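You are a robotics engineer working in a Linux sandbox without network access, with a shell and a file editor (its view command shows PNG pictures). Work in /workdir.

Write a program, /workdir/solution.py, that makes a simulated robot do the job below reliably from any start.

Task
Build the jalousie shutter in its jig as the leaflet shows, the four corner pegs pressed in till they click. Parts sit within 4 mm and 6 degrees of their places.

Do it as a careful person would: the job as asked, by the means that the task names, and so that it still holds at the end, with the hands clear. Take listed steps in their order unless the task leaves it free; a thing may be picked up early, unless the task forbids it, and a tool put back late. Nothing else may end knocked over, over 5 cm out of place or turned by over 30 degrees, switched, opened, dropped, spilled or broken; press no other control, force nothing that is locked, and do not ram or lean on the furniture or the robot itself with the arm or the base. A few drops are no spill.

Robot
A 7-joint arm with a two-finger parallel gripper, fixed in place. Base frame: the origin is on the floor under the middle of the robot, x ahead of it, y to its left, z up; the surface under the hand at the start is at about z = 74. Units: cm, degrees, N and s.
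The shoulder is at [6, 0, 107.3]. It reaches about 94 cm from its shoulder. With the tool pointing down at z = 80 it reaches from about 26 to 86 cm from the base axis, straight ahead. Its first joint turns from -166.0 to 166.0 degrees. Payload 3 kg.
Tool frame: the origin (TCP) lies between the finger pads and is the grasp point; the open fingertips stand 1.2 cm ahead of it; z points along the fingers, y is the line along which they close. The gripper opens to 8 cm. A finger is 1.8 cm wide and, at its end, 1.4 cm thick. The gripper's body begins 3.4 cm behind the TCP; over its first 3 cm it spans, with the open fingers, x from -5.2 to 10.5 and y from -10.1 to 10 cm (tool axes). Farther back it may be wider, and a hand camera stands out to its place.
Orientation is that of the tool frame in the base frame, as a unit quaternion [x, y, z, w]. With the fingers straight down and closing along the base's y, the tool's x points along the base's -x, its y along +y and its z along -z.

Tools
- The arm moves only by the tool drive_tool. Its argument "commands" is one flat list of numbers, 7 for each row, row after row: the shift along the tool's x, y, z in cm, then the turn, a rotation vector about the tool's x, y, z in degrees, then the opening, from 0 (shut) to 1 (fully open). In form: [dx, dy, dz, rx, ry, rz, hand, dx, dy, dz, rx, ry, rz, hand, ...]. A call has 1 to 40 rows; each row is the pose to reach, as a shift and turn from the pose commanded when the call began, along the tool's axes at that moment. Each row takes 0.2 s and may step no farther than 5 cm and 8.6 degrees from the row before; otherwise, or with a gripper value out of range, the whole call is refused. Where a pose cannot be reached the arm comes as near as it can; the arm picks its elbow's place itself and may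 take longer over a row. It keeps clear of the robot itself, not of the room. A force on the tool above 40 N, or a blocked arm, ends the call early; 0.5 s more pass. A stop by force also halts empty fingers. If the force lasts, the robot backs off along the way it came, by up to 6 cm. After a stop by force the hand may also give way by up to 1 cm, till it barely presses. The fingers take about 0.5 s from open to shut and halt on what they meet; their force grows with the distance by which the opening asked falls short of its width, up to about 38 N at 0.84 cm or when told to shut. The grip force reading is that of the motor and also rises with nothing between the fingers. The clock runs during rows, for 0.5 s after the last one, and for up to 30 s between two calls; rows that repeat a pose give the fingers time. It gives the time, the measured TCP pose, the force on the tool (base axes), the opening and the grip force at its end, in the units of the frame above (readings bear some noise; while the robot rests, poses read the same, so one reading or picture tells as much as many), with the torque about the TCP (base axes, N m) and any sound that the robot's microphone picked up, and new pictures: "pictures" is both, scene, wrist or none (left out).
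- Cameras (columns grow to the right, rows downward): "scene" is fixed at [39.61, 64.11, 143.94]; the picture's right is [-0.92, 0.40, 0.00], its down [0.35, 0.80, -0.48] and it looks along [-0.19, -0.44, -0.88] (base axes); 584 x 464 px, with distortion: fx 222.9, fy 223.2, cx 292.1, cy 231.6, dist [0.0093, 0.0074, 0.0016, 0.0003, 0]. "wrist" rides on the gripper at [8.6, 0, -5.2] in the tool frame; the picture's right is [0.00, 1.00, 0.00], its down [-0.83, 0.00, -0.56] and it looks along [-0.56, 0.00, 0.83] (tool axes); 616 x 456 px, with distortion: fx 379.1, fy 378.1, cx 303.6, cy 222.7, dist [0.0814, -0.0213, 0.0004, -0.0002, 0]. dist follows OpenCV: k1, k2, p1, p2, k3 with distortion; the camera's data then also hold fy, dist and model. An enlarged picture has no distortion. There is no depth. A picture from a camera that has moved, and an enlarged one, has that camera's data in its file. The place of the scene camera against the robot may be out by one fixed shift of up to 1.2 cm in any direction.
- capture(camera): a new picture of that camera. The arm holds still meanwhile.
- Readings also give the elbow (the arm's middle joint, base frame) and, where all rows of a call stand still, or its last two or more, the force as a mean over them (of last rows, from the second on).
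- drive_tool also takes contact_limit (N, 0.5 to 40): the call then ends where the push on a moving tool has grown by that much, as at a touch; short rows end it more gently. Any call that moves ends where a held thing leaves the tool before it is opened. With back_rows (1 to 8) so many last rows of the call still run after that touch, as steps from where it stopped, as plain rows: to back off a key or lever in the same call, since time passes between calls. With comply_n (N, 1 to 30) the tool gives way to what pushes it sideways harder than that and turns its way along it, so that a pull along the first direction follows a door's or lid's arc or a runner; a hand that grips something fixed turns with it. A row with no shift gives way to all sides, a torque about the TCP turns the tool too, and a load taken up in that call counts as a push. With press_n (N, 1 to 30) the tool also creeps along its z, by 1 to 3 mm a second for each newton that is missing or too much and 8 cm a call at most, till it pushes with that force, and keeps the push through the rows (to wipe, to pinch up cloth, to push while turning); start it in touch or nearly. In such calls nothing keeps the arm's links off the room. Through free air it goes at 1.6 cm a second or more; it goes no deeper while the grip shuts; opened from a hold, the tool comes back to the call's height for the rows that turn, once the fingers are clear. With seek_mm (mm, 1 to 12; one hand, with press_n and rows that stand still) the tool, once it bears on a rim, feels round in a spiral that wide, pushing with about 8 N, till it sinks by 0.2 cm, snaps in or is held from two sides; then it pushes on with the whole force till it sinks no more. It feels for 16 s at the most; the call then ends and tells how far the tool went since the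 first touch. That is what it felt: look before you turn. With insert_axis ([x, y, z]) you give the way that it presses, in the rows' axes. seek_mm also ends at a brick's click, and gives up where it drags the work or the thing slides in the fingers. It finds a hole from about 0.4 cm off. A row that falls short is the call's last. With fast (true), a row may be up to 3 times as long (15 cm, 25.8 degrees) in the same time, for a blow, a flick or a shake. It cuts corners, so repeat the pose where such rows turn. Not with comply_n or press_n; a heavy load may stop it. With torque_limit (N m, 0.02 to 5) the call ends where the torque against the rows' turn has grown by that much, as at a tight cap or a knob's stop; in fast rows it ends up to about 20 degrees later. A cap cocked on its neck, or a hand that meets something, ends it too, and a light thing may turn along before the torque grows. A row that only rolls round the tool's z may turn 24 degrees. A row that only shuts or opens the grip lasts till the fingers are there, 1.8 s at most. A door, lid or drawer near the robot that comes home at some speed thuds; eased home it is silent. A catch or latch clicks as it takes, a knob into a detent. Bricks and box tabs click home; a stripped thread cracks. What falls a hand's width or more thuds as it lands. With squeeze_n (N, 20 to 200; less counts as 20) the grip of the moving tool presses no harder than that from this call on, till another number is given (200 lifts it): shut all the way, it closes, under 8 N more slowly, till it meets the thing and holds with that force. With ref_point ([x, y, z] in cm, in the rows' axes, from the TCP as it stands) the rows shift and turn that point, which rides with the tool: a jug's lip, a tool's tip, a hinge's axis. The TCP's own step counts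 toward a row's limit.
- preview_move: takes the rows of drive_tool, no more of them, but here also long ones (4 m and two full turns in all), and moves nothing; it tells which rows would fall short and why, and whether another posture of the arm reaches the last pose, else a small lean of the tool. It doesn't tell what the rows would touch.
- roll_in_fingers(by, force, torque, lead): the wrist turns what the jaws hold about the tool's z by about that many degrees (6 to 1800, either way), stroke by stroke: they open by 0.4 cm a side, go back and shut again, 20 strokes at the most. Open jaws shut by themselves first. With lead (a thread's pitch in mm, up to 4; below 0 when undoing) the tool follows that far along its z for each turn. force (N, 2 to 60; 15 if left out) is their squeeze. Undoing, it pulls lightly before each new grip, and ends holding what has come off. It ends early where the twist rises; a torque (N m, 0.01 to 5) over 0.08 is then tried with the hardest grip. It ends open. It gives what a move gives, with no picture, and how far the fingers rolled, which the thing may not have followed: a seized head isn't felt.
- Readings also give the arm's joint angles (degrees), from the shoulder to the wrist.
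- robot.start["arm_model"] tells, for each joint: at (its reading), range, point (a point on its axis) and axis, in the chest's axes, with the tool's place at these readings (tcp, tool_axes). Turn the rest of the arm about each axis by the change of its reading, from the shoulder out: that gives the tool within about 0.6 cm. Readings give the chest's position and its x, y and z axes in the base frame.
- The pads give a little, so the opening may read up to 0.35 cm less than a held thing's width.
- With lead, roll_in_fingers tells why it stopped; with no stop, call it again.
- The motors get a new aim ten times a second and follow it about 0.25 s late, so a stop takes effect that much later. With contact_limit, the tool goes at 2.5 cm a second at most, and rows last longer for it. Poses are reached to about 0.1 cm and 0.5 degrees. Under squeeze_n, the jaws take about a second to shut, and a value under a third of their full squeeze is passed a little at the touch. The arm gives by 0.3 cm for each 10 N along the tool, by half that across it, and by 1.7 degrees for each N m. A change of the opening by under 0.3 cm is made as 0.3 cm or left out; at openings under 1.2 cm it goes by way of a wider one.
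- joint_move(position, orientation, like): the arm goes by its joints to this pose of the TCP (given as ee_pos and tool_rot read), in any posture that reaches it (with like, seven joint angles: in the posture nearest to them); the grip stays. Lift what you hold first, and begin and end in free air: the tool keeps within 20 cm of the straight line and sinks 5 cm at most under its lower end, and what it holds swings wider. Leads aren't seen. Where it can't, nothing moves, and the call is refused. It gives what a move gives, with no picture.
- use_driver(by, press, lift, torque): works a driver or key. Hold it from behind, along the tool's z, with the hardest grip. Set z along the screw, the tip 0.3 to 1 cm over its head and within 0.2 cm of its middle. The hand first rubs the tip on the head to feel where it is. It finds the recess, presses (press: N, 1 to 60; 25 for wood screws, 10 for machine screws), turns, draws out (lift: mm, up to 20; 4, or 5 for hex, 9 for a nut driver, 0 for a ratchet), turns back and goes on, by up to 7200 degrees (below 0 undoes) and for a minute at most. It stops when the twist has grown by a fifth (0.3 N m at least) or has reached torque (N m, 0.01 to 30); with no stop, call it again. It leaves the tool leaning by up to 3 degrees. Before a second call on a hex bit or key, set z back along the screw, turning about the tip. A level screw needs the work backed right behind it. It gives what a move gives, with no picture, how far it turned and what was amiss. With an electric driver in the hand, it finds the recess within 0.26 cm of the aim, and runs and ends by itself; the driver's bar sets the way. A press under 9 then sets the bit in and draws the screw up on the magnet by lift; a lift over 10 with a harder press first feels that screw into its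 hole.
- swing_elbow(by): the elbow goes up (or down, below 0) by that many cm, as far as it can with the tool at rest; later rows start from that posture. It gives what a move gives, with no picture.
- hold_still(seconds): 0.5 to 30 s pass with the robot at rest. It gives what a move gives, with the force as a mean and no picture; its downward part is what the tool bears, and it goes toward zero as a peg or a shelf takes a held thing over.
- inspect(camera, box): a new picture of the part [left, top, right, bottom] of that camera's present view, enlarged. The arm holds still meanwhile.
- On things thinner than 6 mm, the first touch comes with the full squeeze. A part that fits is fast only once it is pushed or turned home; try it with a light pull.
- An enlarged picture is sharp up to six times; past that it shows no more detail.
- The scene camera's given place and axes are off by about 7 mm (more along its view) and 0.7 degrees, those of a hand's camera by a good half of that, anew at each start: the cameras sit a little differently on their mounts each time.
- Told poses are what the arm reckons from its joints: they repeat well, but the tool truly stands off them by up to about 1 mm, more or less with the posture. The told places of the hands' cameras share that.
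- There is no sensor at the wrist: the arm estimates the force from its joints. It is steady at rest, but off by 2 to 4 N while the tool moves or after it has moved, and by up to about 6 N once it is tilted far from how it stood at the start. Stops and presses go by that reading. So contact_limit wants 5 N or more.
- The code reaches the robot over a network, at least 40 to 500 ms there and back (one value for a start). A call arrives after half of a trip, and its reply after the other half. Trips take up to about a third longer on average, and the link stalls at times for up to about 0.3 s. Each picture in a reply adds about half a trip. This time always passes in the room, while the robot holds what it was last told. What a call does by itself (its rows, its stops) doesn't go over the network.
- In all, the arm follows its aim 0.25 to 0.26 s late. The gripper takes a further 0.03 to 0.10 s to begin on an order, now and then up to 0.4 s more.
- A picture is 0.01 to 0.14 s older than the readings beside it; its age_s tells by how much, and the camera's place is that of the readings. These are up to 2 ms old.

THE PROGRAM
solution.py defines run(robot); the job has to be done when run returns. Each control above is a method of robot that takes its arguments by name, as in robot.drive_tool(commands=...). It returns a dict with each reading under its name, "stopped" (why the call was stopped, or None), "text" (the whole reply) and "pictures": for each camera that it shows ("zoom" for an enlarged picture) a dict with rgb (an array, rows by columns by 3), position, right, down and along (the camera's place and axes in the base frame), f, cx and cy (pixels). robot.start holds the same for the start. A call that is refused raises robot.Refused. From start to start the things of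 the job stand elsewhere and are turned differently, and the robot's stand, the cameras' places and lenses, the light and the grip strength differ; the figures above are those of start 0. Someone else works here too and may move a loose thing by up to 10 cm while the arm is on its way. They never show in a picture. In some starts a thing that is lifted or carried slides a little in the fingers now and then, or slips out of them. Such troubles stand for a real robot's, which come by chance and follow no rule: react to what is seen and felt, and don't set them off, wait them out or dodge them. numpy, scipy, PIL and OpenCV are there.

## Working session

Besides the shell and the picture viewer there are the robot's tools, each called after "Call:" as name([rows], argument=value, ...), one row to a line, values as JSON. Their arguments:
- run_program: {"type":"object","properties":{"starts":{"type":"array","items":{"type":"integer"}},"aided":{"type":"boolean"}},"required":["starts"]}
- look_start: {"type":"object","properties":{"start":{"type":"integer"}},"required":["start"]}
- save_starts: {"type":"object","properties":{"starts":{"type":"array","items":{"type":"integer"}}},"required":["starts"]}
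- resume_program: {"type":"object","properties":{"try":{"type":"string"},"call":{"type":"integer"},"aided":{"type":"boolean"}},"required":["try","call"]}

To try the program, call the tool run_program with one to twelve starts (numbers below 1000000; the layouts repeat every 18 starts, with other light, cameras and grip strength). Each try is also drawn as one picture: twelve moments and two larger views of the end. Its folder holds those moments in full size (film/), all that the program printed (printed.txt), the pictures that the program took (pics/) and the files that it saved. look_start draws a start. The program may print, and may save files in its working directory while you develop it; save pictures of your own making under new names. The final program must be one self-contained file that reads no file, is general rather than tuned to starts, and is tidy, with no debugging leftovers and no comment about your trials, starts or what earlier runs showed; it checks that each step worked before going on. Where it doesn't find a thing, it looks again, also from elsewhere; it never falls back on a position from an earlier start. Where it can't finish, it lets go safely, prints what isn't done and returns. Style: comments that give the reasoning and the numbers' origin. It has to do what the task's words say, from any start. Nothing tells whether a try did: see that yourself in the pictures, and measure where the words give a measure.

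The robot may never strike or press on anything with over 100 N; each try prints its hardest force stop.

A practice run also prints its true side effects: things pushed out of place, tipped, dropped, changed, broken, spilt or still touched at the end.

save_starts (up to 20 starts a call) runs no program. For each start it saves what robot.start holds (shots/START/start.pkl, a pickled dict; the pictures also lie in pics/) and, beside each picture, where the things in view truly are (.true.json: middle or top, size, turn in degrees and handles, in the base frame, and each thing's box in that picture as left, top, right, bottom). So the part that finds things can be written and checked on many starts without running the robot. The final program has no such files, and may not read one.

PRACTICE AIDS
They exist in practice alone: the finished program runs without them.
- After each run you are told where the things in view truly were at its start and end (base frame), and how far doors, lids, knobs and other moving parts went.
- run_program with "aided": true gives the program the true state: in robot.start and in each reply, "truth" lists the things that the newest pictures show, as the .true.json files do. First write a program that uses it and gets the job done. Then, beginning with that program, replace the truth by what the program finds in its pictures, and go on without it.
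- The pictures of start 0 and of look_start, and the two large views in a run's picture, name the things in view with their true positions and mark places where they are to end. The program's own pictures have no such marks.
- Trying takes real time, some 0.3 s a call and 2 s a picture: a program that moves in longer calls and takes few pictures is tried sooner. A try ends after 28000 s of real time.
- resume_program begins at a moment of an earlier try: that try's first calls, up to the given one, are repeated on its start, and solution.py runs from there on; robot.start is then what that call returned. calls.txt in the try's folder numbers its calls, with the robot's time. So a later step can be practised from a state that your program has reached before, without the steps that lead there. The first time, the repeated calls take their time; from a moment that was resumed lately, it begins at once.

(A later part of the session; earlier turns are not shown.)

```bash
cd /workdir; ls; wc -l src/*.py dev/*.py
```

```text
dev
pics
runs
shots
solution.py
src
start0
v
  251 src/a_shapes.py
  339 src/b_vision.py
  136 src/c_arm.py
  122 src/d_job.py
  289 src/e_build.py
   16 dev/build.py
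   92 dev/fit.py
   10 dev/g.py
   51 dev/hooks.py
   22 dev/lib.py
   14 dev/m1.py
   60 dev/m2.py
   20 dev/m3.py
   27 dev/m4.py
   16 dev/m5.py
   24 dev/m6.py
   18 dev/m7.py
   31 dev/mot0.py
   13 dev/t1.py
   10 dev/t2.py
    8 dev/t3.py
   33 dev/vis.py
 1602 total
```

```bash
cd /workdir; cat src/a_shapes.py src/b_vision.py
```

```text
"""Builds the jalousie shutter: rails, stiles, slats, cover strips, corner pegs.

Everything is found by laying wire models of the parts over the hand camera's pictures. The jig
leaves about 1 mm of play, so the camera's mount is calibrated on the jig first, and before each
placing the held part and the jig are measured in one and the same picture.

Units are cm, degrees and N. Poses are 4 x 4 matrices. The jig's frame has its origin in the middle
of the plate's top, x along the long side to the robot's right and y away from the robot. A part's
frame has its origin in the part's middle, x along it and z up.
"""
import itertools

import cv2
import numpy as np
from numpy.linalg import inv, norm
from scipy.optimize import least_squares
from scipy.spatial.transform import Rotation


# ---------------------------------------------------------------------------------------------
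# Poses
# ---------------------------------------------------------------------------------------------

def shift(x=0.0, y=0.0, z=0.0):
    pose = np.eye(4)
    pose[:3, 3] = x, y, z
    return pose


def turn(x=0.0, y=0.0, z=0.0):
    pose = np.eye(4)
    pose[:3, :3] = Rotation.from_rotvec([x, y, z], degrees=True).as_matrix()
    return pose


def from_six(six):
    return shift(*six[:3]) @ turn(*six[3:])


def offset(origin, pose):
    """Shift and rotation vector that lead from origin to pose, along origin's axes."""
    step = inv(origin) @ pose
    return np.r_[step[:3, 3], Rotation.from_matrix(step[:3, :3]).as_rotvec(degrees=True)]


def apply(pose, points):
    return np.asarray(points, float) @ pose[:3, :3].T + pose[:3, 3]


def bearing(vector):
    return np.degrees(np.arctan2(vector[1], vector[0]))


def wrap(angle, low=-180.0):
    return (angle - low) % 360 + low


def raised(pose, by):
    return shift(z=by) @ pose


def at_height(pose, z):
    return raised(pose, z - pose[2, 3])


def box_distance(points, boxes):
    """Distance of each point from the nearest of the boxes [[low, high], ...]; below 0 inside."""
    beyond = np.maximum(boxes[:, 0] - points[:, None], points[:, None] - boxes[:, 1])
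    return (norm(np.maximum(beyond, 0), axis=2) + np.minimum(beyond.max(2), 0)).min(1)


def behind(points, eye, boxes, margin):
    """Which points the boxes, grown by margin, hide from the eye."""
    ray = (eye - points)[:, None] + 1e-9
    near = (boxes[:, 0] - margin - points[:, None]) / ray
    far = (boxes[:, 1] + margin - points[:, None]) / ray
    enter, leave = np.minimum(near, far).max(2), np.maximum(near, far).min(2)
    return ((leave > np.maximum(enter, 0)) & (enter < 1)).any(1)


# ---------------------------------------------------------------------------------------------
# The kit. Its measures were taken from close pictures of the parts.
# ---------------------------------------------------------------------------------------------

PLATE = 1.0                      # thickness of the jig's plate
FRAME = 3.8                      # height of rails and stiles; their half laps are half of it
POST = 4.2                       # the corner posts stand 0.4 over the frame and hold the strips too
HOLE_X, HOLE_Y = 15.3, 8.6       # peg holes, which are also the middle lines of rails and stiles
HOLE_RADIUS = 0.45
SLOT_LEAN = 40.0                 # the leaflet shows the slats leaning to the right, to +x
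SLOT_WIDTH = 0.68
SLOTS = -10.8 + 2.7 * np.arange(9)       # x of each slot's middle line at the height SLOT_LEVEL
SLOT_LEVEL = 2.05                        # there a seated slat has its middle
RACK_PITCH, PEG_PITCH = 2.4, 4.0
X, Y, Z = np.eye(3)


def box(x, y, z):
    return np.sort(np.array([x, y, z], float).T, axis=0)


def centred(size):
    return np.array([-np.array(size) / 2, np.array(size) / 2])


def line(start, end, normal, other=None, smooth=False, step=0.3):
    """Samples of an edge, as rows of point, tangent, the normals of its two faces and a flag.

    A smooth edge is a facet's border on a round thing: it only shows as the outline.
    """
    start, end = np.array(start, float), np.array(end, float)
    length = norm(end - start)
    count = max(1, round(length / step))
    points = start + (np.arange(count)[:, None] + 0.5) / count * (end - start)
    rest = np.r_[(end - start) / length, normal, normal if other is None else other, smooth]
    return np.hstack([points, np.tile(rest, (count, 1))])


def box_edges(boxes, rounding=0.0):
    """The convex edges of the solid that the boxes make up; rounded ones seem to lie a bit inward."""
    rows = []
    for (low, high), axis, a, b in itertools.product(boxes, range(3), (-1, 1), (-1, 1)):
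        along, first, second = np.roll(np.eye(3), -axis, axis=0)
        first, second = a * first, b * second
        middle, half = (low + high) / 2, (high - low) / 2
        corner = middle + (first + second) * half
        edge = line(corner - along * half, corner + along * half, first, second)
        for side in (first - second, second - first):
            edge = edge[box_distance(edge[:, :3] + 0.01 * side, boxes) > 0]
        edge[:, :3] -= rounding * (first + second)
        rows.append(edge)
    return np.vstack(rows)


def ring(centre, radius, face, flank=None, smooth=False, count=20):
    """A level circle between two faces whose normals are given as (outward, upward)."""
    rows = []
    for angle in np.arange(count) * 2 * np.pi / count:
        out = np.cos(angle) * X + np.sin(angle) * Y
        normals = [n[0] * out + n[1] * Z for n in (face, flank or face)]
        rows.append(np.r_[centre + radius * out, np.cross(Z, out), *normals, smooth])
    return np.array(rows)


def cylinder(radius, low, high, count=36):
    rows = []
    for angle in np.arange(count) * 2 * np.pi / count:
        before, out, after = (np.cos(a) * X + np.sin(a) * Y
                              for a in angle + np.array([-1, 0, 1]) * np.pi / count)
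        rows.append(line(radius * out + low * Z, radius * out + high * Z, before, after, True, 0.2))
    return np.vstack(rows)


def holes(x, low, high):
    return np.vstack([ring(np.array([end * x, 0, z]), HOLE_RADIUS, (0, up))
                      for end in (-1, 1) for z, up in ((low, -1), (high, 1))])


class Shape:
    """A wire model: edge samples, boxes for what it hides or blocks, points that show its colour."""

    def __init__(self, name, colour, boxes, edges, core):
        self.name, self.colour = name, colour
        self.boxes, self.edges, self.core = np.array(boxes), edges, np.array(core, float)
        self.size = self.boxes[:, 1].max(0) - self.boxes[:, 0].min(0)


def along_x(half, y=(0.0,), z=0.0):
    return [(x, across, z) for x in np.linspace(-half, half, 9) for across in y]


def rail_shape():
    boxes = np.array([box((-10, 10), (-1.7, 1.7), (-1.9, 0)), box((-7.15, 7.15), (-1.7, 1.7), (0, 1.9))])
    edges = np.vstack([box_edges(boxes), holes(HOLE_Y, -1.9, 0)])
    return Shape('rail', 'blue', boxes, edges, along_x(7.0, (-1.0, 1.0), -0.5))


def stile_shape(side):
    """A stile whose slots open to side * y and lean to +x; side 0 leaves the slots out."""
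    boxes = np.array([box((-17, 17), (-1.4, 1.4), (0, 1.9)), box((-13.57, 13.57), (-1.4, 1.4), (-1.9, 0))])
    edges = np.vstack([box_edges(boxes), holes(HOLE_X, 0, 1.9)])
    if side:
        # A slot is 0.9 deep. Its mouth runs from 0.75 to 2.0 past the slot's middle, and the
        # overhanging lip stands at 0.88, 0.1 under the top.
        mouth = ((edges[:, None, 0] - SLOTS > 0.7) & (edges[:, None, 0] - SLOTS < 2.05)).any(1)
        edges = edges[~(mouth & (side * edges[:, 1] > 1.3) & (edges[:, 2] > 1.8))]
        lips = [line((x + 0.88, side * 0.6, 1.8), (x + 0.88, side * 1.3, 1.8), Z, step=0.1) for x in SLOTS]
        backs = [line((x + 0.95, side * 0.5, 1.9), (x + 1.65, side * 0.5, 1.9), Z) for x in SLOTS]
        edges = np.vstack([edges, *lips, *backs])
    return Shape('stile', 'blue', boxes, edges, along_x(14.0, (-0.6, 0.6), 1.2))


def strip_shape():
    boxes = np.array([centred((34, 2.8, 1.0))])
    edges = np.vstack([box_edges(boxes), holes(HOLE_X, -0.5, 0.5)])
    return Shape('cover strip', 'blue', boxes, edges, along_x(14.0, (-0.6, 0.6)))


def slat_shape():
    boxes = np.array([centred((15.8, 0.6, 3.8))])
    return Shape('slat', 'white', boxes, box_edges(boxes, 0.015), along_x(7.0, z=1.2))


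def peg_shape():
    # The shank is 0.8 by 4.4, the head 1.6 by 1.4, chamfered to 1.2 at its top.
    boxes = [box((-0.35, 0.35), (-0.35, 0.35), (-2.9, 1.5)), box((-0.7, 0.7), (-0.7, 0.7), (1.5, 2.9))]
    edges = np.vstack([cylinder(0.8, 1.55, 2.55), cylinder(0.4, -2.5, 1.5),
                       ring(2.9 * Z, 0.6, (0, 1), (0.83, 0.55), count=28),
                       ring(2.6 * Z, 0.8, (0.83, 0.55), (1, 0), True, count=28),
                       ring(1.5 * Z, 0.8, (1, 0), (0, -1), count=28)])
    return Shape('peg', 'wood', boxes, edges, [(0, 0, z) for z in (-2, -1, 0, 1, 1.7, 2.1, 2.5)])


def jig_shape():
    boxes = [box((-18.4, 18.4), (-11.4, 11.4), (-PLATE, 0))]
    for end in (-1, 1):
        boxes.append(box((end * 12.9, end * 13.5), (-3, 3), (0, 0.3)))
        for side in (-1, 1):
            boxes.append(box((end * 17.1, end * 18.3), (side * 7.1, side * 11.3), (0, POST)))
            boxes.append(box((end * 14.1, end * 17.1), (side * 10.1, side * 11.3), (0, POST)))
    boxes = np.array(boxes)
    return Shape('jig', 'wood', boxes, box_edges(boxes, 0.025), along_x(16.0, (-9.0, 0.0, 9.0)))


RAIL, STRIP, SLAT, PEG, JIG = rail_shape(), strip_shape(), slat_shape(), peg_shape(), jig_shape()
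STILES = {side: stile_shape(side) for side in (-1, 0, 1)}
# The holders, with their origins on the table. Slats stand on the rack's floor, 0.8 up, between
# teeth; pegs stand 0.4 up in their block.
RACK_BOXES = np.array([box((-5.0, 5.0), (-11.1, 11.1), (0, 1.85))])
BLOCK_BOXES = np.array([box((-7.7, 7.7), (-1.7, 1.7), (0, 2.6))])
RACK_SEATS = [shift(0, RACK_PITCH * (i - 4), 0.8 + 1.9) for i in range(9)]
BLOCK_SEATS = [shift(PEG_PITCH * (i - 1.5), 0, 0.4 + 2.9) for i in range(4)]


class Thing:
    def __init__(self, shape, pose):
        self.shape, self.pose = shape, pose


def holder_shape(part, seats):
    """A holder with parts in these seats. The rack shows by its slats, the block by itself too."""
    name, boxes = ('rack', RACK_BOXES) if part is SLAT else ('block', BLOCK_BOXES)
    edges = np.vstack([part.edges + np.r_[seat[:3, 3], np.zeros(10)] for seat in seats])
    solids = np.vstack([boxes] + [part.boxes + seat[:3, 3] for seat in seats])
    if part is SLAT:
        edges, core = edges[edges[:, 2] > 3.0], np.vstack([apply(s, part.core[::2]) for s in seats])
    else:
        edges, core = np.vstack([edges[edges[:, 2] > 2.7], box_edges(boxes)]), along_x(6.8, (-0.8, 0.8), 2)
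    return Shape(name, part.colour, solids, edges, core)


# ---------------------------------------------------------------------------------------------
# Vision
# ---------------------------------------------------------------------------------------------

def finger_boxes(opening):
    """Pads and the flared backs of both fingers, in the tool's frame."""
    inner = opening / 2
    return np.array([box((-0.9, 0.9), (side * (inner + a), side * (inner + b)), z)
                     for side in (-1, 1)
                     for a, b, z in ((0, 1.4, (-0.8, 1.2)), (0.8, 2.0, (-1.6, -0.8)), (1.3, 2.6, (-3.4, -1.6)))])


class View:
    """A picture with its camera's pose; tool and opening tell where the fingers were."""

    BINS = 8

    def __init__(self, picture, mount=None):
        self.rgb = np.asarray(picture['rgb'], np.uint8)
        self.told = shift(*picture['position'])
        axes = np.column_stack([picture['right'], picture['down'], picture['along']])
        self.told[:3, :3] = Rotation.from_matrix(axes).as_matrix()
        self.pose = self.told if mount is None else self.told @ mount
        self.focal = np.array([picture['f'], picture.get('fy', picture['f'])], float)
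        self.centre = np.array([picture['cx'], picture['cy']], float)
        self.dist = np.array(picture.get('dist', np.zeros(5)), float)
        self.tool, self.opening = None, 0.0
        self.smooth = cv2.GaussianBlur(self.rgb.astype(np.float32), (0, 0), 0.7)
        # The table's hue is 10 to 18 degrees, the wood's 34 to 41, the paint's 205 to 222.
        hue, saturation, value = cv2.split(cv2.cvtColor(self.smooth / 255, cv2.COLOR_RGB2HSV))
        self.colours = {'blue': (hue > 180) & (hue < 260) & (saturation > 0.12),
                        'wood': (hue > 25) & (hue < 55) & (saturation > 0.3),
                        'white': (saturation < 0.3) & (value > 0.25)}
        self.distances, self.threshold = self.edge_maps()

    def edge_maps(self):
        """For each of 8 edge directions, every pixel's distance from the nearest such edge."""
        image = cv2.GaussianBlur(self.smooth, (0, 0), 0.6)
        dx, dy = cv2.Sobel(image, cv2.CV_32F, 1, 0), cv2.Sobel(image, cv2.CV_32F, 0, 1)
        channel = (dx * dx + dy * dy).argmax(2)[..., None]
        dx, dy = (np.take_along_axis(d, channel, 2)[..., 0] for d in (dx, dy))
        grain = float(np.median(np.hypot(dx, dy)))
        low = max(10.0, 2.5 * grain)
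        edges = cv2.Canny((8 * dx).astype(np.int16), (8 * dy).astype(np.int16), 8 * low, 14 * low,
                          L2gradient=True) > 0
        direction = (np.arctan2(dy, dx) / np.pi + 0.5) * self.BINS
        maps = []
        for k in range(self.BINS):
            alike = abs((direction - k + self.BINS / 2) % self.BINS - self.BINS / 2) < 1.0
            maps.append(cv2.distanceTransform((~(edges & alike)).astype(np.uint8), cv2.DIST_L2, 3))
        return np.array(maps), low / 4

    def pixels(self, points):
        """Pixels of points given in the camera's frame, and whether they lie in the picture."""
        depth = np.maximum(points[..., 2], 1e-3)
        x, y = np.clip(points[..., 0] / depth, -1.6, 1.6), np.clip(points[..., 1] / depth, -1.6, 1.6)
        k1, k2, p1, p2, k3 = self.dist
        r2 = x * x + y * y
        gain = 1 + r2 * (k1 + r2 * (k2 + r2 * k3))
        u = self.centre[0] + self.focal[0] * (x * gain + 2 * p1 * x * y + p2 * (r2 + 2 * x * x))
        v = self.centre[1] + self.focal[1] * (y * gain + p1 * (r2 + 2 * y * y) + 2 * p2 * x * y)
        rows, columns = self.rgb.shape[:2]
        inside = (depth > 1) & (r2 < 2.5) & (u > 3) & (u < columns - 4) & (v > 3) & (v < rows - 4)
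        return np.stack([u, v], -1), inside

    def project(self, points):
        return self.pixels(apply(inv(self.pose), points))

    def coloured(self, points, colour):
        """Which points show this colour, and which lie in the picture at all."""
        uv, inside = self.project(points)
        uv = (uv * inside[..., None] + 0.5).astype(int)
        return self.colours[colour][uv[..., 1], uv[..., 0]] & inside, inside

    def hidden(self, points, things):
        """Which points the fingers or these things hide."""
        screens = [(thing.pose, thing.shape.boxes, -0.06) for thing in things]
        if self.tool is not None:
            screens.append((self.tool, finger_boxes(self.opening), 0.12))
        hidden = np.zeros(len(points), bool)
        for pose, boxes, margin in screens:
            back = inv(pose)
            hidden |= behind(apply(back, points), apply(back, self.pose[:3, 3]), boxes, margin)
        return hidden

    def visible(self, shape, pose, others):
        """The shape's edge samples that this view should show."""
        edges = shape.edges[facing(shape.edges, apply(inv(pose), self.pose[:3, 3])[None])[0]]
        edges = edges[self.project(apply(pose, edges[:, :3]))[1]]
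        return edges[~self.hidden(apply(pose, edges[:, :3]), [Thing(shape, pose), *others])]

    def agreement(self, edges, poses, slack):
        """For each pose, the share of the edge samples with a like edge within about slack cm.

        Samples outside the picture count as half a miss, so that a thing mostly in view wins.
        """
        scores = []
        for start in range(0, len(poses), 2000):
            local = (inv(self.pose) @ poses[start:start + 2000]).astype(np.float32)
            axes, origins = local[:, :3, :3].transpose(0, 2, 1), local[:, None, :3, 3]
            points = edges[:, :3].astype(np.float32) @ axes + origins
            tangents = edges[:, 3:6].astype(np.float32) @ axes
            shown = facing(edges, -(origins @ local[:, :3, :3])[:, 0])
            uv, inside = self.pixels(points)
            uv = (uv * inside[..., None] + 0.5).astype(int)
            way = tangents[..., :2] * points[..., 2:] - points[..., :2] * tangents[..., 2:]
            bins = np.rint(np.arctan2(way[..., 1], way[..., 0]) / np.pi * self.BINS).astype(int) % self.BINS
            reach = 1.0 + slack * self.focal[0] / np.maximum(points[..., 2], 1)
            hits = np.exp(-0.5 * (self.distances[bins, uv[..., 1], uv[..., 0]] / reach) ** 2)
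            scores.append((hits * (shown & inside)).sum(1) / ((shown * (0.5 + 0.5 * inside)).sum(1) + 1))
        return np.concatenate(scores)

    def match(self, edges, pose, slack):
        """Looks across each edge sample for the picture's edge, up to slack cm and 2 pixels away.

        Gives the samples in the camera's frame, the gradient of their offset from the edge, that
        offset in pixels, whether there is an edge at all, and the pixels to a cm.
        """
        local = inv(self.pose) @ pose
        points = apply(local, edges[:, :3])
        uv = self.pixels(points)[0]
        slopes = np.stack([self.pixels(points + 1e-3 * axis)[0] - uv for axis in np.eye(3)], 2) / 1e-3
        along = np.einsum('nij,nj->ni', slopes, edges[:, 3:6] @ local[:3, :3].T)
        along /= norm(along, axis=1, keepdims=True) + 1e-9
        across = along[:, ::-1] * (1, -1)
        scale = self.focal[0] / points[:, 2]
        reach = np.minimum(2.0 + slack * scale, 30.0)
        steps = np.arange(-np.ceil(reach.max()) - 2, np.ceil(reach.max()) + 2.1, 0.5)
        profile = 0
        for aside in (-1.5, 0, 1.5):
            grid = (uv[:, None] + steps[:, None] * across[:, None] + aside * along[:, None]).astype(np.float32)
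            profile += cv2.remap(self.smooth, grid[..., 0], grid[..., 1], cv2.INTER_LINEAR,
                                 borderMode=cv2.BORDER_REPLICATE) / 3
        slope = norm(profile[:, 2:] - profile[:, :-2], axis=2)
        before, here, after, steps = slope[:, :-2], slope[:, 1:-1], slope[:, 2:], steps[2:-2]
        peaks = (here >= before) & (here > after) & (here > self.threshold) & (abs(steps) <= reach[:, None])
        # The root keeps a strong edge nearby from stealing a faint one that is right on the spot.
        merit = peaks * np.sqrt(here) * np.exp(-(steps / reach[:, None]) ** 2)
        best = np.arange(len(uv)), merit.argmax(1)
        bend = np.minimum(before[best] - 2 * here[best] + after[best], -1e-6)
        misses = steps[best[1]] + 0.25 * np.clip((before[best] - after[best]) / bend, -1, 1)
        return points, np.einsum('ni,nij->nj', across, slopes), misses, peaks[best], scale


def facing(edges, eyes):
    """For each eye (in the shape's frame), which edge samples face it."""
    first, second = (eyes @ edges[:, k:k + 3].T > (edges[:, :3] * edges[:, k:k + 3]).sum(1) for k in (6, 9))
    return np.where(edges[:, 12] > 0, first ^ second, first | second)


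def thinned(edges, count):
    """About count samples. Those across the shape are kept best: few of them fix it lengthwise."""
    lengthwise = abs(edges[:, 3]) > 0.99
    return np.vstack([group[np.unique(np.linspace(0, len(group) - 1, min(len(group), count // 2)).astype(int))]
                      for group in (edges[lengthwise], edges[~lengthwise])])


def normal_equations(view, edges, pose, slack):
    """Robust least squares terms for a step of the shape's pose (first six) and the camera's."""
    points, gradient, misses, found, scale = view.match(edges, pose, slack)
    own = gradient @ (inv(view.pose) @ pose)[:3, :3]
    jacobian = np.hstack([own, np.radians(np.cross(edges[:, :3], own)),
                          -gradient, -np.radians(np.cross(points, gradient))])
    # An edge is good to half a pixel and the model to 0.2 mm. Neighbouring samples err alike,
    # so each counts as a tenth of a measurement.
    noise = np.hypot(0.5, 0.02 * scale)
    weights = 0.1 * found / noise ** 2 / (1 + (misses / (noise + 0.4 * slack * scale)) ** 2) ** 2
    return jacobian.T @ (weights[:, None] * jacobian), jacobian.T @ (weights * misses)


def refine(views, shape, pose, spread, others=(), slacks=(0.3, 0.2, 0.1, 0.05, 0.02, 0.0), prior=None):
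    """Fits the pose to the pictures' edges; spread tells how far it may be off prior, per axis."""
    prior = pose if prior is None else prior
    stiffness = 1 / np.maximum(spread, 1e-4) ** 2
    for slack in slacks:
        matrix, vector = np.diag(stiffness), stiffness * offset(pose, prior)
        for view in views:
            edges = view.visible(shape, pose, others)
            if len(edges):
                terms = normal_equations(view, edges, pose, slack)
                matrix, vector = matrix + terms[0][:6, :6], vector + terms[1][:6]
        pose = pose @ from_six(np.linalg.solve(matrix, vector))
    return pose


def quality(view, shape, pose, others=()):
    """How well the view bears out the shape at this pose, 0 to 1, by its edges and its colour."""
    edges = view.visible(shape, pose, others)
    if len(edges) < 15:
        return 0.0
    _, _, misses, found, scale = view.match(edges, pose, 0.03)
    good = found & (abs(misses) < 0.9 + 0.03 * scale)
    # Edges along and across count apart, or a long part would pass anywhere along its line.
    lengthwise = abs(edges[:, 3]) > 0.99
    shares = [good[group].mean() for group in (lengthwise, ~lengthwise) if group.sum() >= 6]
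    core = apply(pose, shape.core)
    right, inside = view.coloured(core, shape.colour)
    shown = inside & ~view.hidden(core, others)
    colour = (right[shown].sum() + 1) / (shown.sum() + 1)
    return float(np.prod(shares) ** (1 / len(shares)) * min(1.0, colour / 0.8))


def shown(view, shape, pose, others):
    """The share of the shape that the view has in plain sight."""
    core = apply(pose, shape.core)
    return (view.project(core)[1] & ~view.hidden(core, others)).mean()


def overlaps(thing, others):
    core = apply(thing.pose, thing.shape.core)
    return any(box_distance(apply(inv(other.pose), core), other.shape.boxes).min() < 0 for other in others)


def best_nearby(view, shape, pose, ranges, slack, others=()):
    """Tries the pose shifted and turned over a grid; ranges holds the values for each of six axes."""
    edges = view.visible(shape, pose, others)
    if len(edges) < 10:
        return pose
    steps = np.array(list(itertools.product(*ranges)), float)
    poses = np.tile(np.eye(4), (len(steps), 1, 1))
    poses[:, :3, 3] = steps[:, :3]
    poses[:, :3, :3] = Rotation.from_rotvec(steps[:, 3:], degrees=True).as_matrix()
    poses = pose @ poses
    # Of equal fits the one nearest to the given pose wins.
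    strain = norm(steps / (abs(steps).max(0) + 1e-9), axis=1)
    return poses[(view.agreement(thinned(edges, 200), poses, slack) - 0.02 * strain).argmax()]


def span(half, step):
    count = int(round(half / step))
    return np.arange(-count, count + 1) * step


def level_spread(pose, flat=0.5, height=0.05, yaw=2.0):
    """Spread for a thing that rests on a level surface, along its own axes."""
    upright = abs(pose[2, :3]) > 0.7
    return np.r_[np.where(upright, height, flat), np.where(upright, yaw, 0.03)]


def search(view, shape, rest, centre, radius, step=0.4, turns=180, others=(), count=6):
    """Finds the shape within radius of centre, at any yaw; rest gives its height and attitude.

    Gives [(quality, pose)], the best first. Places are sifted by colour, then ranked by their
    edges, and the best few are fitted properly.
    """
    line_steps = span(radius, step)
    spots = np.stack(np.meshgrid(line_steps, line_steps, [0.0]), -1).reshape(-1, 3)
    spots = spots[norm(spots, axis=1) <= radius] + (centre[0], centre[1], 0)
    spots = spots[view.project(spots + rest[:3, 3])[1]]
    core = shape.core[np.random.default_rng(0).permutation(len(shape.core))]
    # A step of yaw moves the shape's ends by about one step of the grid.
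    yaw_step = min(12.0, np.degrees(1.3 * step / (shape.size.max() / 2)))
    poses = []
    for yaw in np.arange(0, turns, yaw_step):
        pose, left, wrong = turn(z=yaw) @ rest, spots, np.zeros(len(spots))
        for seen, point in enumerate(apply(pose, core)):
            right, inside = view.coloured(left + point, shape.colour)
            wrong = wrong + (inside & ~right) + 0.3 * ~inside
            keep = wrong <= 1.0 + 0.2 * seen
            left, wrong = left[keep], wrong[keep]
        batch = np.tile(pose, (len(left), 1, 1))
        batch[:, :3, 3] += left
        poses.append(batch)
    poses = np.concatenate(poses)
    if not len(poses):
        return []
    upward = shape.edges[~behind(shape.edges[:, :3], 60 * rest[2, :3], shape.boxes, -0.06)]
    for samples, keep in ((50, 4000), (260, 600)):
        poses = poses[np.argsort(-view.agreement(thinned(upward, samples), poses, 0.45 * step))[:keep]]
    found = []
    while len(poses) and len(found) < count:
        pose = refine([view], shape, poses[0], level_spread(poses[0], 1.0, 0.15, 4.0), others,
                      np.array([1.0, 0.8, 0.5, 0.25, 0.1, 0.0]) * step)
        found.append((quality(view, shape, pose, others), pose))
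        apart = norm(poses[:, :3, 3] - poses[0, :3, 3], axis=1) > 3 * step
        poses = poses[apart | (np.einsum('nij,ij->n', poses[:, :3, :3], poses[0, :3, :3]) < 2.97)]
    return sorted(found, key=lambda item: -item[0])


def register(view, fixed, others=(), slacks=(0.2, 0.1, 0.05, 0.02, 0.0), doubt=1.0):
    """Moves the view's camera till the fixed things lie where it shows them.

    The arm's own reckoning is off by up to 1 mm and 0.2 degrees, which changes with its posture.
    Gives the transform from true poses to the ones that the arm has to be told there.
    """
    reckoned = view.pose
    stiffness = 1 / (doubt * np.array([0.1, 0.1, 0.1, 0.2, 0.2, 0.2])) ** 2
    shown = [view.visible(thing.shape, thing.pose, [t for t in (*fixed, *others) if t is not thing])
             for thing in fixed]
    for slack in slacks:
        matrix, vector = np.diag(stiffness), stiffness * offset(view.pose, reckoned)
        for thing, edges in zip(fixed, shown):
            if len(edges):
                terms = normal_equations(view, edges, thing.pose, slack)
                matrix, vector = matrix + terms[0][6:, 6:], vector + terms[1][6:]
        view.pose = view.pose @ from_six(np.linalg.solve(matrix, vector))
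    view.tool = view.pose @ inv(reckoned) @ view.tool
    return reckoned @ inv(view.pose)


def calibrate(views, jig):
    """Fits the hand camera's mount and the jig's pose to views of the jig from all sides."""
    for view in views:
        register(view, [jig], slacks=(1.0, 0.7, 0.5, 0.3, 0.2, 0.1, 0.05, 0.0, 0.0), doubt=5.0)

    def misfit(six):
        mount, moved = from_six(six[:6]), jig.pose @ from_six(six[6:]) @ inv(jig.pose)
        misses = [offset(view.told @ mount, moved @ view.pose) / np.repeat([0.05, 0.12], 3) for view in views]
        # The mount is off by about 4 mm and 0.4 degrees, and the table is level.
        tilt = (moved @ jig.pose)[2, :2] / np.radians(0.1)
        return np.r_[np.ravel(misses), six[:6] / 0.4, tilt]

    six = least_squares(misfit, np.zeros(12), loss='soft_l1', f_scale=2.0).x
    dbg('calib', six, '\n', misfit(six)[:-8].reshape(-1, 6))  #DBG
    return from_six(six[:6]), jig.pose @ from_six(six[6:])


def slotted(stile, views):
    """The stile with its slots put in, turned so that they lean to its +x; None if it's unclear.

    The row of mouths lies off the stile's middle. Of the four spots 12.2 from the middle, at
    either end and on either side, only one has a mouth; the others are plain.
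    """
    spots = list(itertools.product((1, -1), (1, -1)))
    roughness = np.zeros(4)
    for view in views:
        patches = [view.project(apply(stile.pose, [[(end * x, side * y, 1.9) for x in np.arange(11.2, 13.1, 0.1)]
                                                   for y in (0.8, 0.95, 1.1)])) for end, side in spots]
        if all(inside.all() for _, inside in patches):
            for k, (uv, _) in enumerate(patches):
                shades = cv2.remap(view.smooth, uv.astype(np.float32), None, cv2.INTER_LINEAR).mean((0, 2))
                roughness[k] += shades.std() / shades.mean()
    dbg('rough', roughness * 100)  #DBG
    if roughness.max() <= 1.8 * np.sort(roughness)[-2]:
        return None
    end, side = spots[roughness.argmax()]
    return Thing(STILES[end * side], stile.pose @ turn(z=90 - 90 * end))
```

```bash
cd /workdir; cat src/c_arm.py src/d_job.py
```

```text
# ---------------------------------------------------------------------------------------------
# The arm
# ---------------------------------------------------------------------------------------------

FULL_OPENING = 8.0
FINGERTIP = 1.2                          # ahead of the TCP
CAMERA = shift(8.6, 0.0, -5.2) @ turn(y=-34.37) @ turn(z=90)     # as given, in the tool's frame


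def facing_down(heading=0.0, lean=0.0):
    """The tool's attitude with the camera looking toward heading and the fingers leaning that way."""
    return turn(z=heading) @ turn(y=180 - lean)


def tilt_and_heading(pose):
    """Splits the tool's attitude into a turn about the vertical and then a tilt about a level axis."""
    axis = np.cross(-Z, pose[:3, 2])
    tilt = axis / (norm(axis) + 1e-12) * np.degrees(np.arctan2(norm(axis), -pose[2, 2]))
    return tilt, bearing(-(turn(*-tilt) @ pose)[:3, 0])


def hand_points(opening):
    """Points on the fingers and on the underside of the hand, in the tool's frame."""
    fingers = [(x, side * (opening / 2 + y), z) for x in (-0.9, 0, 0.9) for side in (-1, 1)
               for y, z in ((0, 1.2), (0.7, 1.2), (1.4, 1.2), (1.4, 0.2), (1.4, -0.8), (2.0, -1.6), (2.6, -2.4))]
    body = [(x, y, -3.45) for x in (-2, 0, 2) for y in np.linspace(-9.4, 9.4, 39)]
    corners = [(x, y, -4.3) for x in (-2, 0, 2) for y in (-10.1, 10.1)]
    brackets = [(x, y, z) for x, z in ((-5.2, -4.4), (9.9, -4.9)) for y in np.linspace(-3, 3, 7)]
    return np.array(fingers + body + corners + brackets)


def clearance(tool, opening, things):
    """How near the hand comes to any of the things."""
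    points = apply(tool, hand_points(opening))
    return min((box_distance(apply(inv(thing.pose), points), thing.shape.boxes).min() for thing in things),
               default=np.inf)


class Arm:
    def __init__(self, robot):
        self.robot, self.reply = robot, robot.start
        self.shoulder = np.add(robot.start['chest position'], (6.0, 0.0, 0.0))
        self.aim, self.asked = self.pose, FULL_OPENING
        self.mount = np.eye(4)           # the hand camera's true pose against its told one
        self.camera_shifts = []

    @property
    def pose(self):
        pose = shift(*self.reply['ee_pos'])
        pose[:3, :3] = Rotation.from_quat(self.reply['tool_rot']).as_matrix()
        return pose

    def twist(self, pose):
        """About what the last joint reads at this pose; its range is -209 to 119."""
        return wrap(bearing(pose[:3, 3] - self.shoulder) - tilt_and_heading(pose)[1], -225)

    def reaches(self, pose):
        # The last joint lies 20.7 behind the TCP and 8.8 beside the wrist's centre, which the arm
        # holds easily from 28 to 69.5 from the shoulder.
        flange = pose[:3, 3] - 20.7 * pose[:3, 2] - self.shoulder
        stretch = np.hypot(norm(flange[:2]) - 8.8, flange[2])
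        return 28 < stretch < 69.5 and -190 < self.twist(pose) < 106

    def drive(self, poses, **options):
        """Runs through the poses, one a row. Tells whether it got there without a stop."""
        rows = [np.r_[offset(self.aim, pose), self.asked / FULL_OPENING] for pose in poses]
        self.reply = self.robot.drive_tool(commands=np.ravel(rows).tolist(), **options)
        log_call(self, poses[-1], options)  #DBG
        # Rows count from the commanded pose, which isn't told. It is tracked, and pulled toward the
        # noisier reading a little at a time; after a stop only the reading is left.
        miss = offset(poses[-1], self.pose)
        followed = not self.reply['stopped'] and norm(miss[:3]) < 0.2 and norm(miss[3:]) < 0.8
        self.aim = poses[-1] @ from_six(0.3 * miss) if followed else self.pose
        return not self.reply['stopped'] and norm(miss[:3]) < 1.0 and norm(miss[3:]) < 2.0

    def path(self, start, end, step):
        """Rows from start to end that ease in and out and turn the way the last joint allows."""
        first, last = (np.r_[tilt_and_heading(pose)[0], bearing(pose[:3, 3] - self.shoulder) - self.twist(pose)]
                       for pose in (start, end))
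        count = int(1.3 * max(norm(end[:3, 3] - start[:3, 3]) / step, norm(last - first) / 7.5)) + 1
        poses = []
        for k in range(1, count + 1):
            share = k / count - 0.3 * np.sin(2 * np.pi * k / count) / (2 * np.pi)
            attitude = first + share * (last - first)
            pose = turn(*attitude[:3]) @ facing_down(attitude[3])
            pose[:3, 3] = start[:3, 3] + share * (end[:3, 3] - start[:3, 3])
            poses.append(pose)
        return poses

    def move(self, *stations, step=4.0, picture=False, exact=False, **options):
        """Goes straight from station to station, with a row's rest at each as the arm lags."""
        poses = []
        for start, end in zip((self.aim, *stations), stations):
            poses += self.path(start, end, step) + [end]
        if exact:
            # The arm drops the last 0.7 mm and 0.35 degrees of a move that fades out, so end briskly.
            poses[-1:] = [raised(stations[-1], 0.3) @ turn(z=1.5)] * 2 + [stations[-1]] * 2
        if picture:
            poses.append(stations[-1])
        while poses:
            # A call holds 40 rows, and its turns are only unambiguous up to half a turn.
            count = next((k for k, pose in enumerate(poses[:40]) if norm(offset(self.aim, pose)[3:]) > 160), 40)
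            rows, poses = poses[:count], poses[count:]
            if not self.drive(rows, **options, **({'pictures': 'wrist'} if picture and not poses else {})):
                return False
        return True

    def travel(self, goal, height, *vias, **options):
        """Up to height, across by way of the vias, and down to the goal."""
        up, over = ([at_height(pose, height)] if pose[2, 3] < height - 0.1 else [] for pose in (self.aim, goal))
        return self.move(*up, *vias, *over, goal, **options)

    def feel(self, goal, limit=8.0):
        """Creeps to the goal till something is touched. Gives how far short of it the tool stands."""
        way = goal[:3, 3] - self.aim[:3, 3]
        self.move(goal, step=0.5, contact_limit=limit)
        return (goal[:3, 3] - self.pose[:3, 3]) @ way / norm(way)

    def set_opening(self, opening):
        self.asked = opening
        self.drive([self.aim] * 2)
        return self.reply['opening']

    def view(self):
        """The hand camera's picture of this moment."""
        pictures = self.reply.get('pictures') or {}
        if 'wrist' not in pictures:
            pictures = self.robot.capture(camera='wrist')['pictures']
        picture = pictures['wrist']
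        # The camera's told place is steadier than the tool's reading, but has one shift against it.
        self.camera_shifts.append(picture['position'] - (self.pose @ CAMERA)[:3, 3])
        view = View({**picture, 'position': picture['position'] - np.median(self.camera_shifts, axis=0)}, self.mount)
        view.tool, view.opening = view.told @ inv(CAMERA), self.reply['opening']
        return view


# ---------------------------------------------------------------------------------------------
# The bench: what lies where
# ---------------------------------------------------------------------------------------------

TABLE = 74.0
TALLEST = 6.2            # over the table: the pegs in their block, and the tallest thing at the start
SURE = 0.7               # true finds have a quality of about 0.9 and more, false ones under 0.65


class Mishap(Exception):
    """A step went wrong and may be tried again."""


class Bench:
    def __init__(self, arm):
        self.arm = arm
        self.jig, self.built, self.loose = None, [], []
        self.seats = {SLAT: list(RACK_SEATS), PEG: list(BLOCK_SEATS)}
        self.stock = {RAIL: 2, STILES[0]: 2, STRIP: 2, SLAT: 0, PEG: 0}      # on the table, not in holders

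    @property
    def fixed(self):
        return [self.jig, *self.built]

    @property
    def table(self):
        return self.jig.pose[2, 3] - PLATE

    @property
    def clear(self):
        """The TCP's height at which the empty hand passes over everything."""
        return self.table + TALLEST + 3.5

    def besides(self, *things):
        return [thing for thing in self.fixed + self.loose if thing not in things]

    def look(self, pose):
        self.arm.asked = FULL_OPENING
        self.arm.travel(pose, self.clear, picture=True)
        return self.arm.view()

    def look_at(self, point, distance, headings, leans=range(-25, 35, 5)):
        """Looks at a point of the jig's frame, as steeply as the arm can; headings are the jig's too."""
        for lean, heading in itertools.product(leans, headings):
            pose = self.jig.pose @ facing_down(heading, lean)
            pose[:3, 3] = apply(self.jig.pose, point) - pose[:3, :3] @ apply(CAMERA, distance * Z)
            if self.arm.reaches(pose):
                return self.look(pose)
        return self.look(self.arm.aim)

    def find_jig(self):
        scene = View(self.arm.robot.start['pictures']['scene'])
        pose = search(scene, JIG, shift(z=TABLE + PLATE), (40, 20), 80, step=1.5, count=3)[0][1]
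        if pose[:2, 1] @ (pose[:2, 3] - self.arm.shoulder[:2]) < 0:
            pose = pose @ turn(z=180)
        self.jig = Thing(JIG, at_height(pose, TABLE + PLATE))
        views = [self.look_at((0, 0, 0), 36, [90])]
        pose = search(views[0], JIG, shift(z=TABLE + PLATE), pose[:3, 3], 4, step=0.7, count=2)[0][1]
        self.jig.pose = pose if pose[:3, 0] @ self.jig.pose[:3, 0] > 0 else pose @ turn(z=180)
        views.append(self.look_at((30, 0, 0), 42, [80]))
        views.append(self.look_at((0, -3, 0), 35, [90], [15, 5]))
        for heading in (60, 160, 260):
            views.append(self.look(self.jig.pose @ shift(0, -4, 24) @ facing_down(heading)))
        views.append(self.look_at((-29, 0, 0), 44, [270]))
        self.arm.mount, self.jig.pose = calibrate(views, self.jig)
        dbg('mount', offset(np.eye(4), self.arm.mount), 'jig', xyy(self.jig.pose))  #DBG
        for view in views:
            view.pose, view.tool = view.told @ self.arm.mount, view.told @ inv(CAMERA)
        for view in (views[1], views[6], views[0], views[5]):
            self.survey(view)

    def missing(self):
        """(shape, height of its origin over the table, number) of what isn't found yet."""
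        wanted = [(holder_shape(part, seats), 0.0, 1) for part, seats in self.seats.items() if seats]
        wanted += [(shape, shape.size[2] / 2, count) for shape, count in self.stock.items()]
        wanted = [(shape, rest, count - len(self.known(shape.name))) for shape, rest, count in wanted]
        return [item for item in wanted if item[2] > 0]

    def known(self, name):
        return [thing for thing in self.loose if thing.shape.name == name]

    def track(self, thing, view, others):
        """Fits the thing anew near its last place, and tells whether it is there."""
        pose = refine([view], thing.shape, thing.pose, [0.5, 0.5, 0.1, 0.2, 0.2, 2], others,
                      (0.4, 0.3, 0.2, 0.1, 0.05, 0, 0))
        score = quality(view, thing.shape, pose, others)
        dbg('track', thing.shape.name, offset(thing.pose, pose), round(score, 2))  #DBG
        if score > SURE:
            thing.pose = pose
        return score > SURE

    def survey(self, view):
        """Forgets the loose things that this view shows to be gone, and looks for all missing ones."""
        for thing in list(self.loose):
            others = self.besides(thing)
            if shown(view, thing.shape, thing.pose, others) > 0.8 and not self.track(thing, view, others):
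                self.loose.remove(thing)
        for shape, rest, count in self.missing():
            hits = search(view, shape, shift(z=self.table + rest), self.jig.pose[:3, 3], 75, others=self.besides())
            dbg('search', shape.name, [(round(q, 2), xyy(inv(self.jig.pose) @ p).round(1).tolist()) for q, p in hits if q > 0.5])  #DBG
            for score, pose in hits:
                thing, others = Thing(shape, pose), self.besides()
                if count and score > SURE and shown(view, shape, pose, others) > 0.8 and not overlaps(thing, others):
                    thing = slotted(thing, [view]) if shape is STILES[0] else thing
                    if thing:
                        self.loose.append(thing)
                        count -= 1
        show('survey', view, self.loose)  #DBG

    def look_around(self, pose):
        self.survey(self.look_at((inv(self.jig.pose) @ pose)[:3, 3] * (1, 1, 0), 44, [90, 270]))

    def find(self, name):
        """The loose thing of this name that lies nearest to the jig."""
        for x, y in itertools.product((0, 30, -30, 48, -48), (-12, 8)):
            if not self.known(name):
                self.look_around(self.jig.pose @ shift(x, y))
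        if not self.known(name):
            raise Mishap(f'no {name} is to be seen')
        return min(self.known(name), key=lambda thing: norm(thing.pose[:3, 3] - self.jig.pose[:3, 3]))
```

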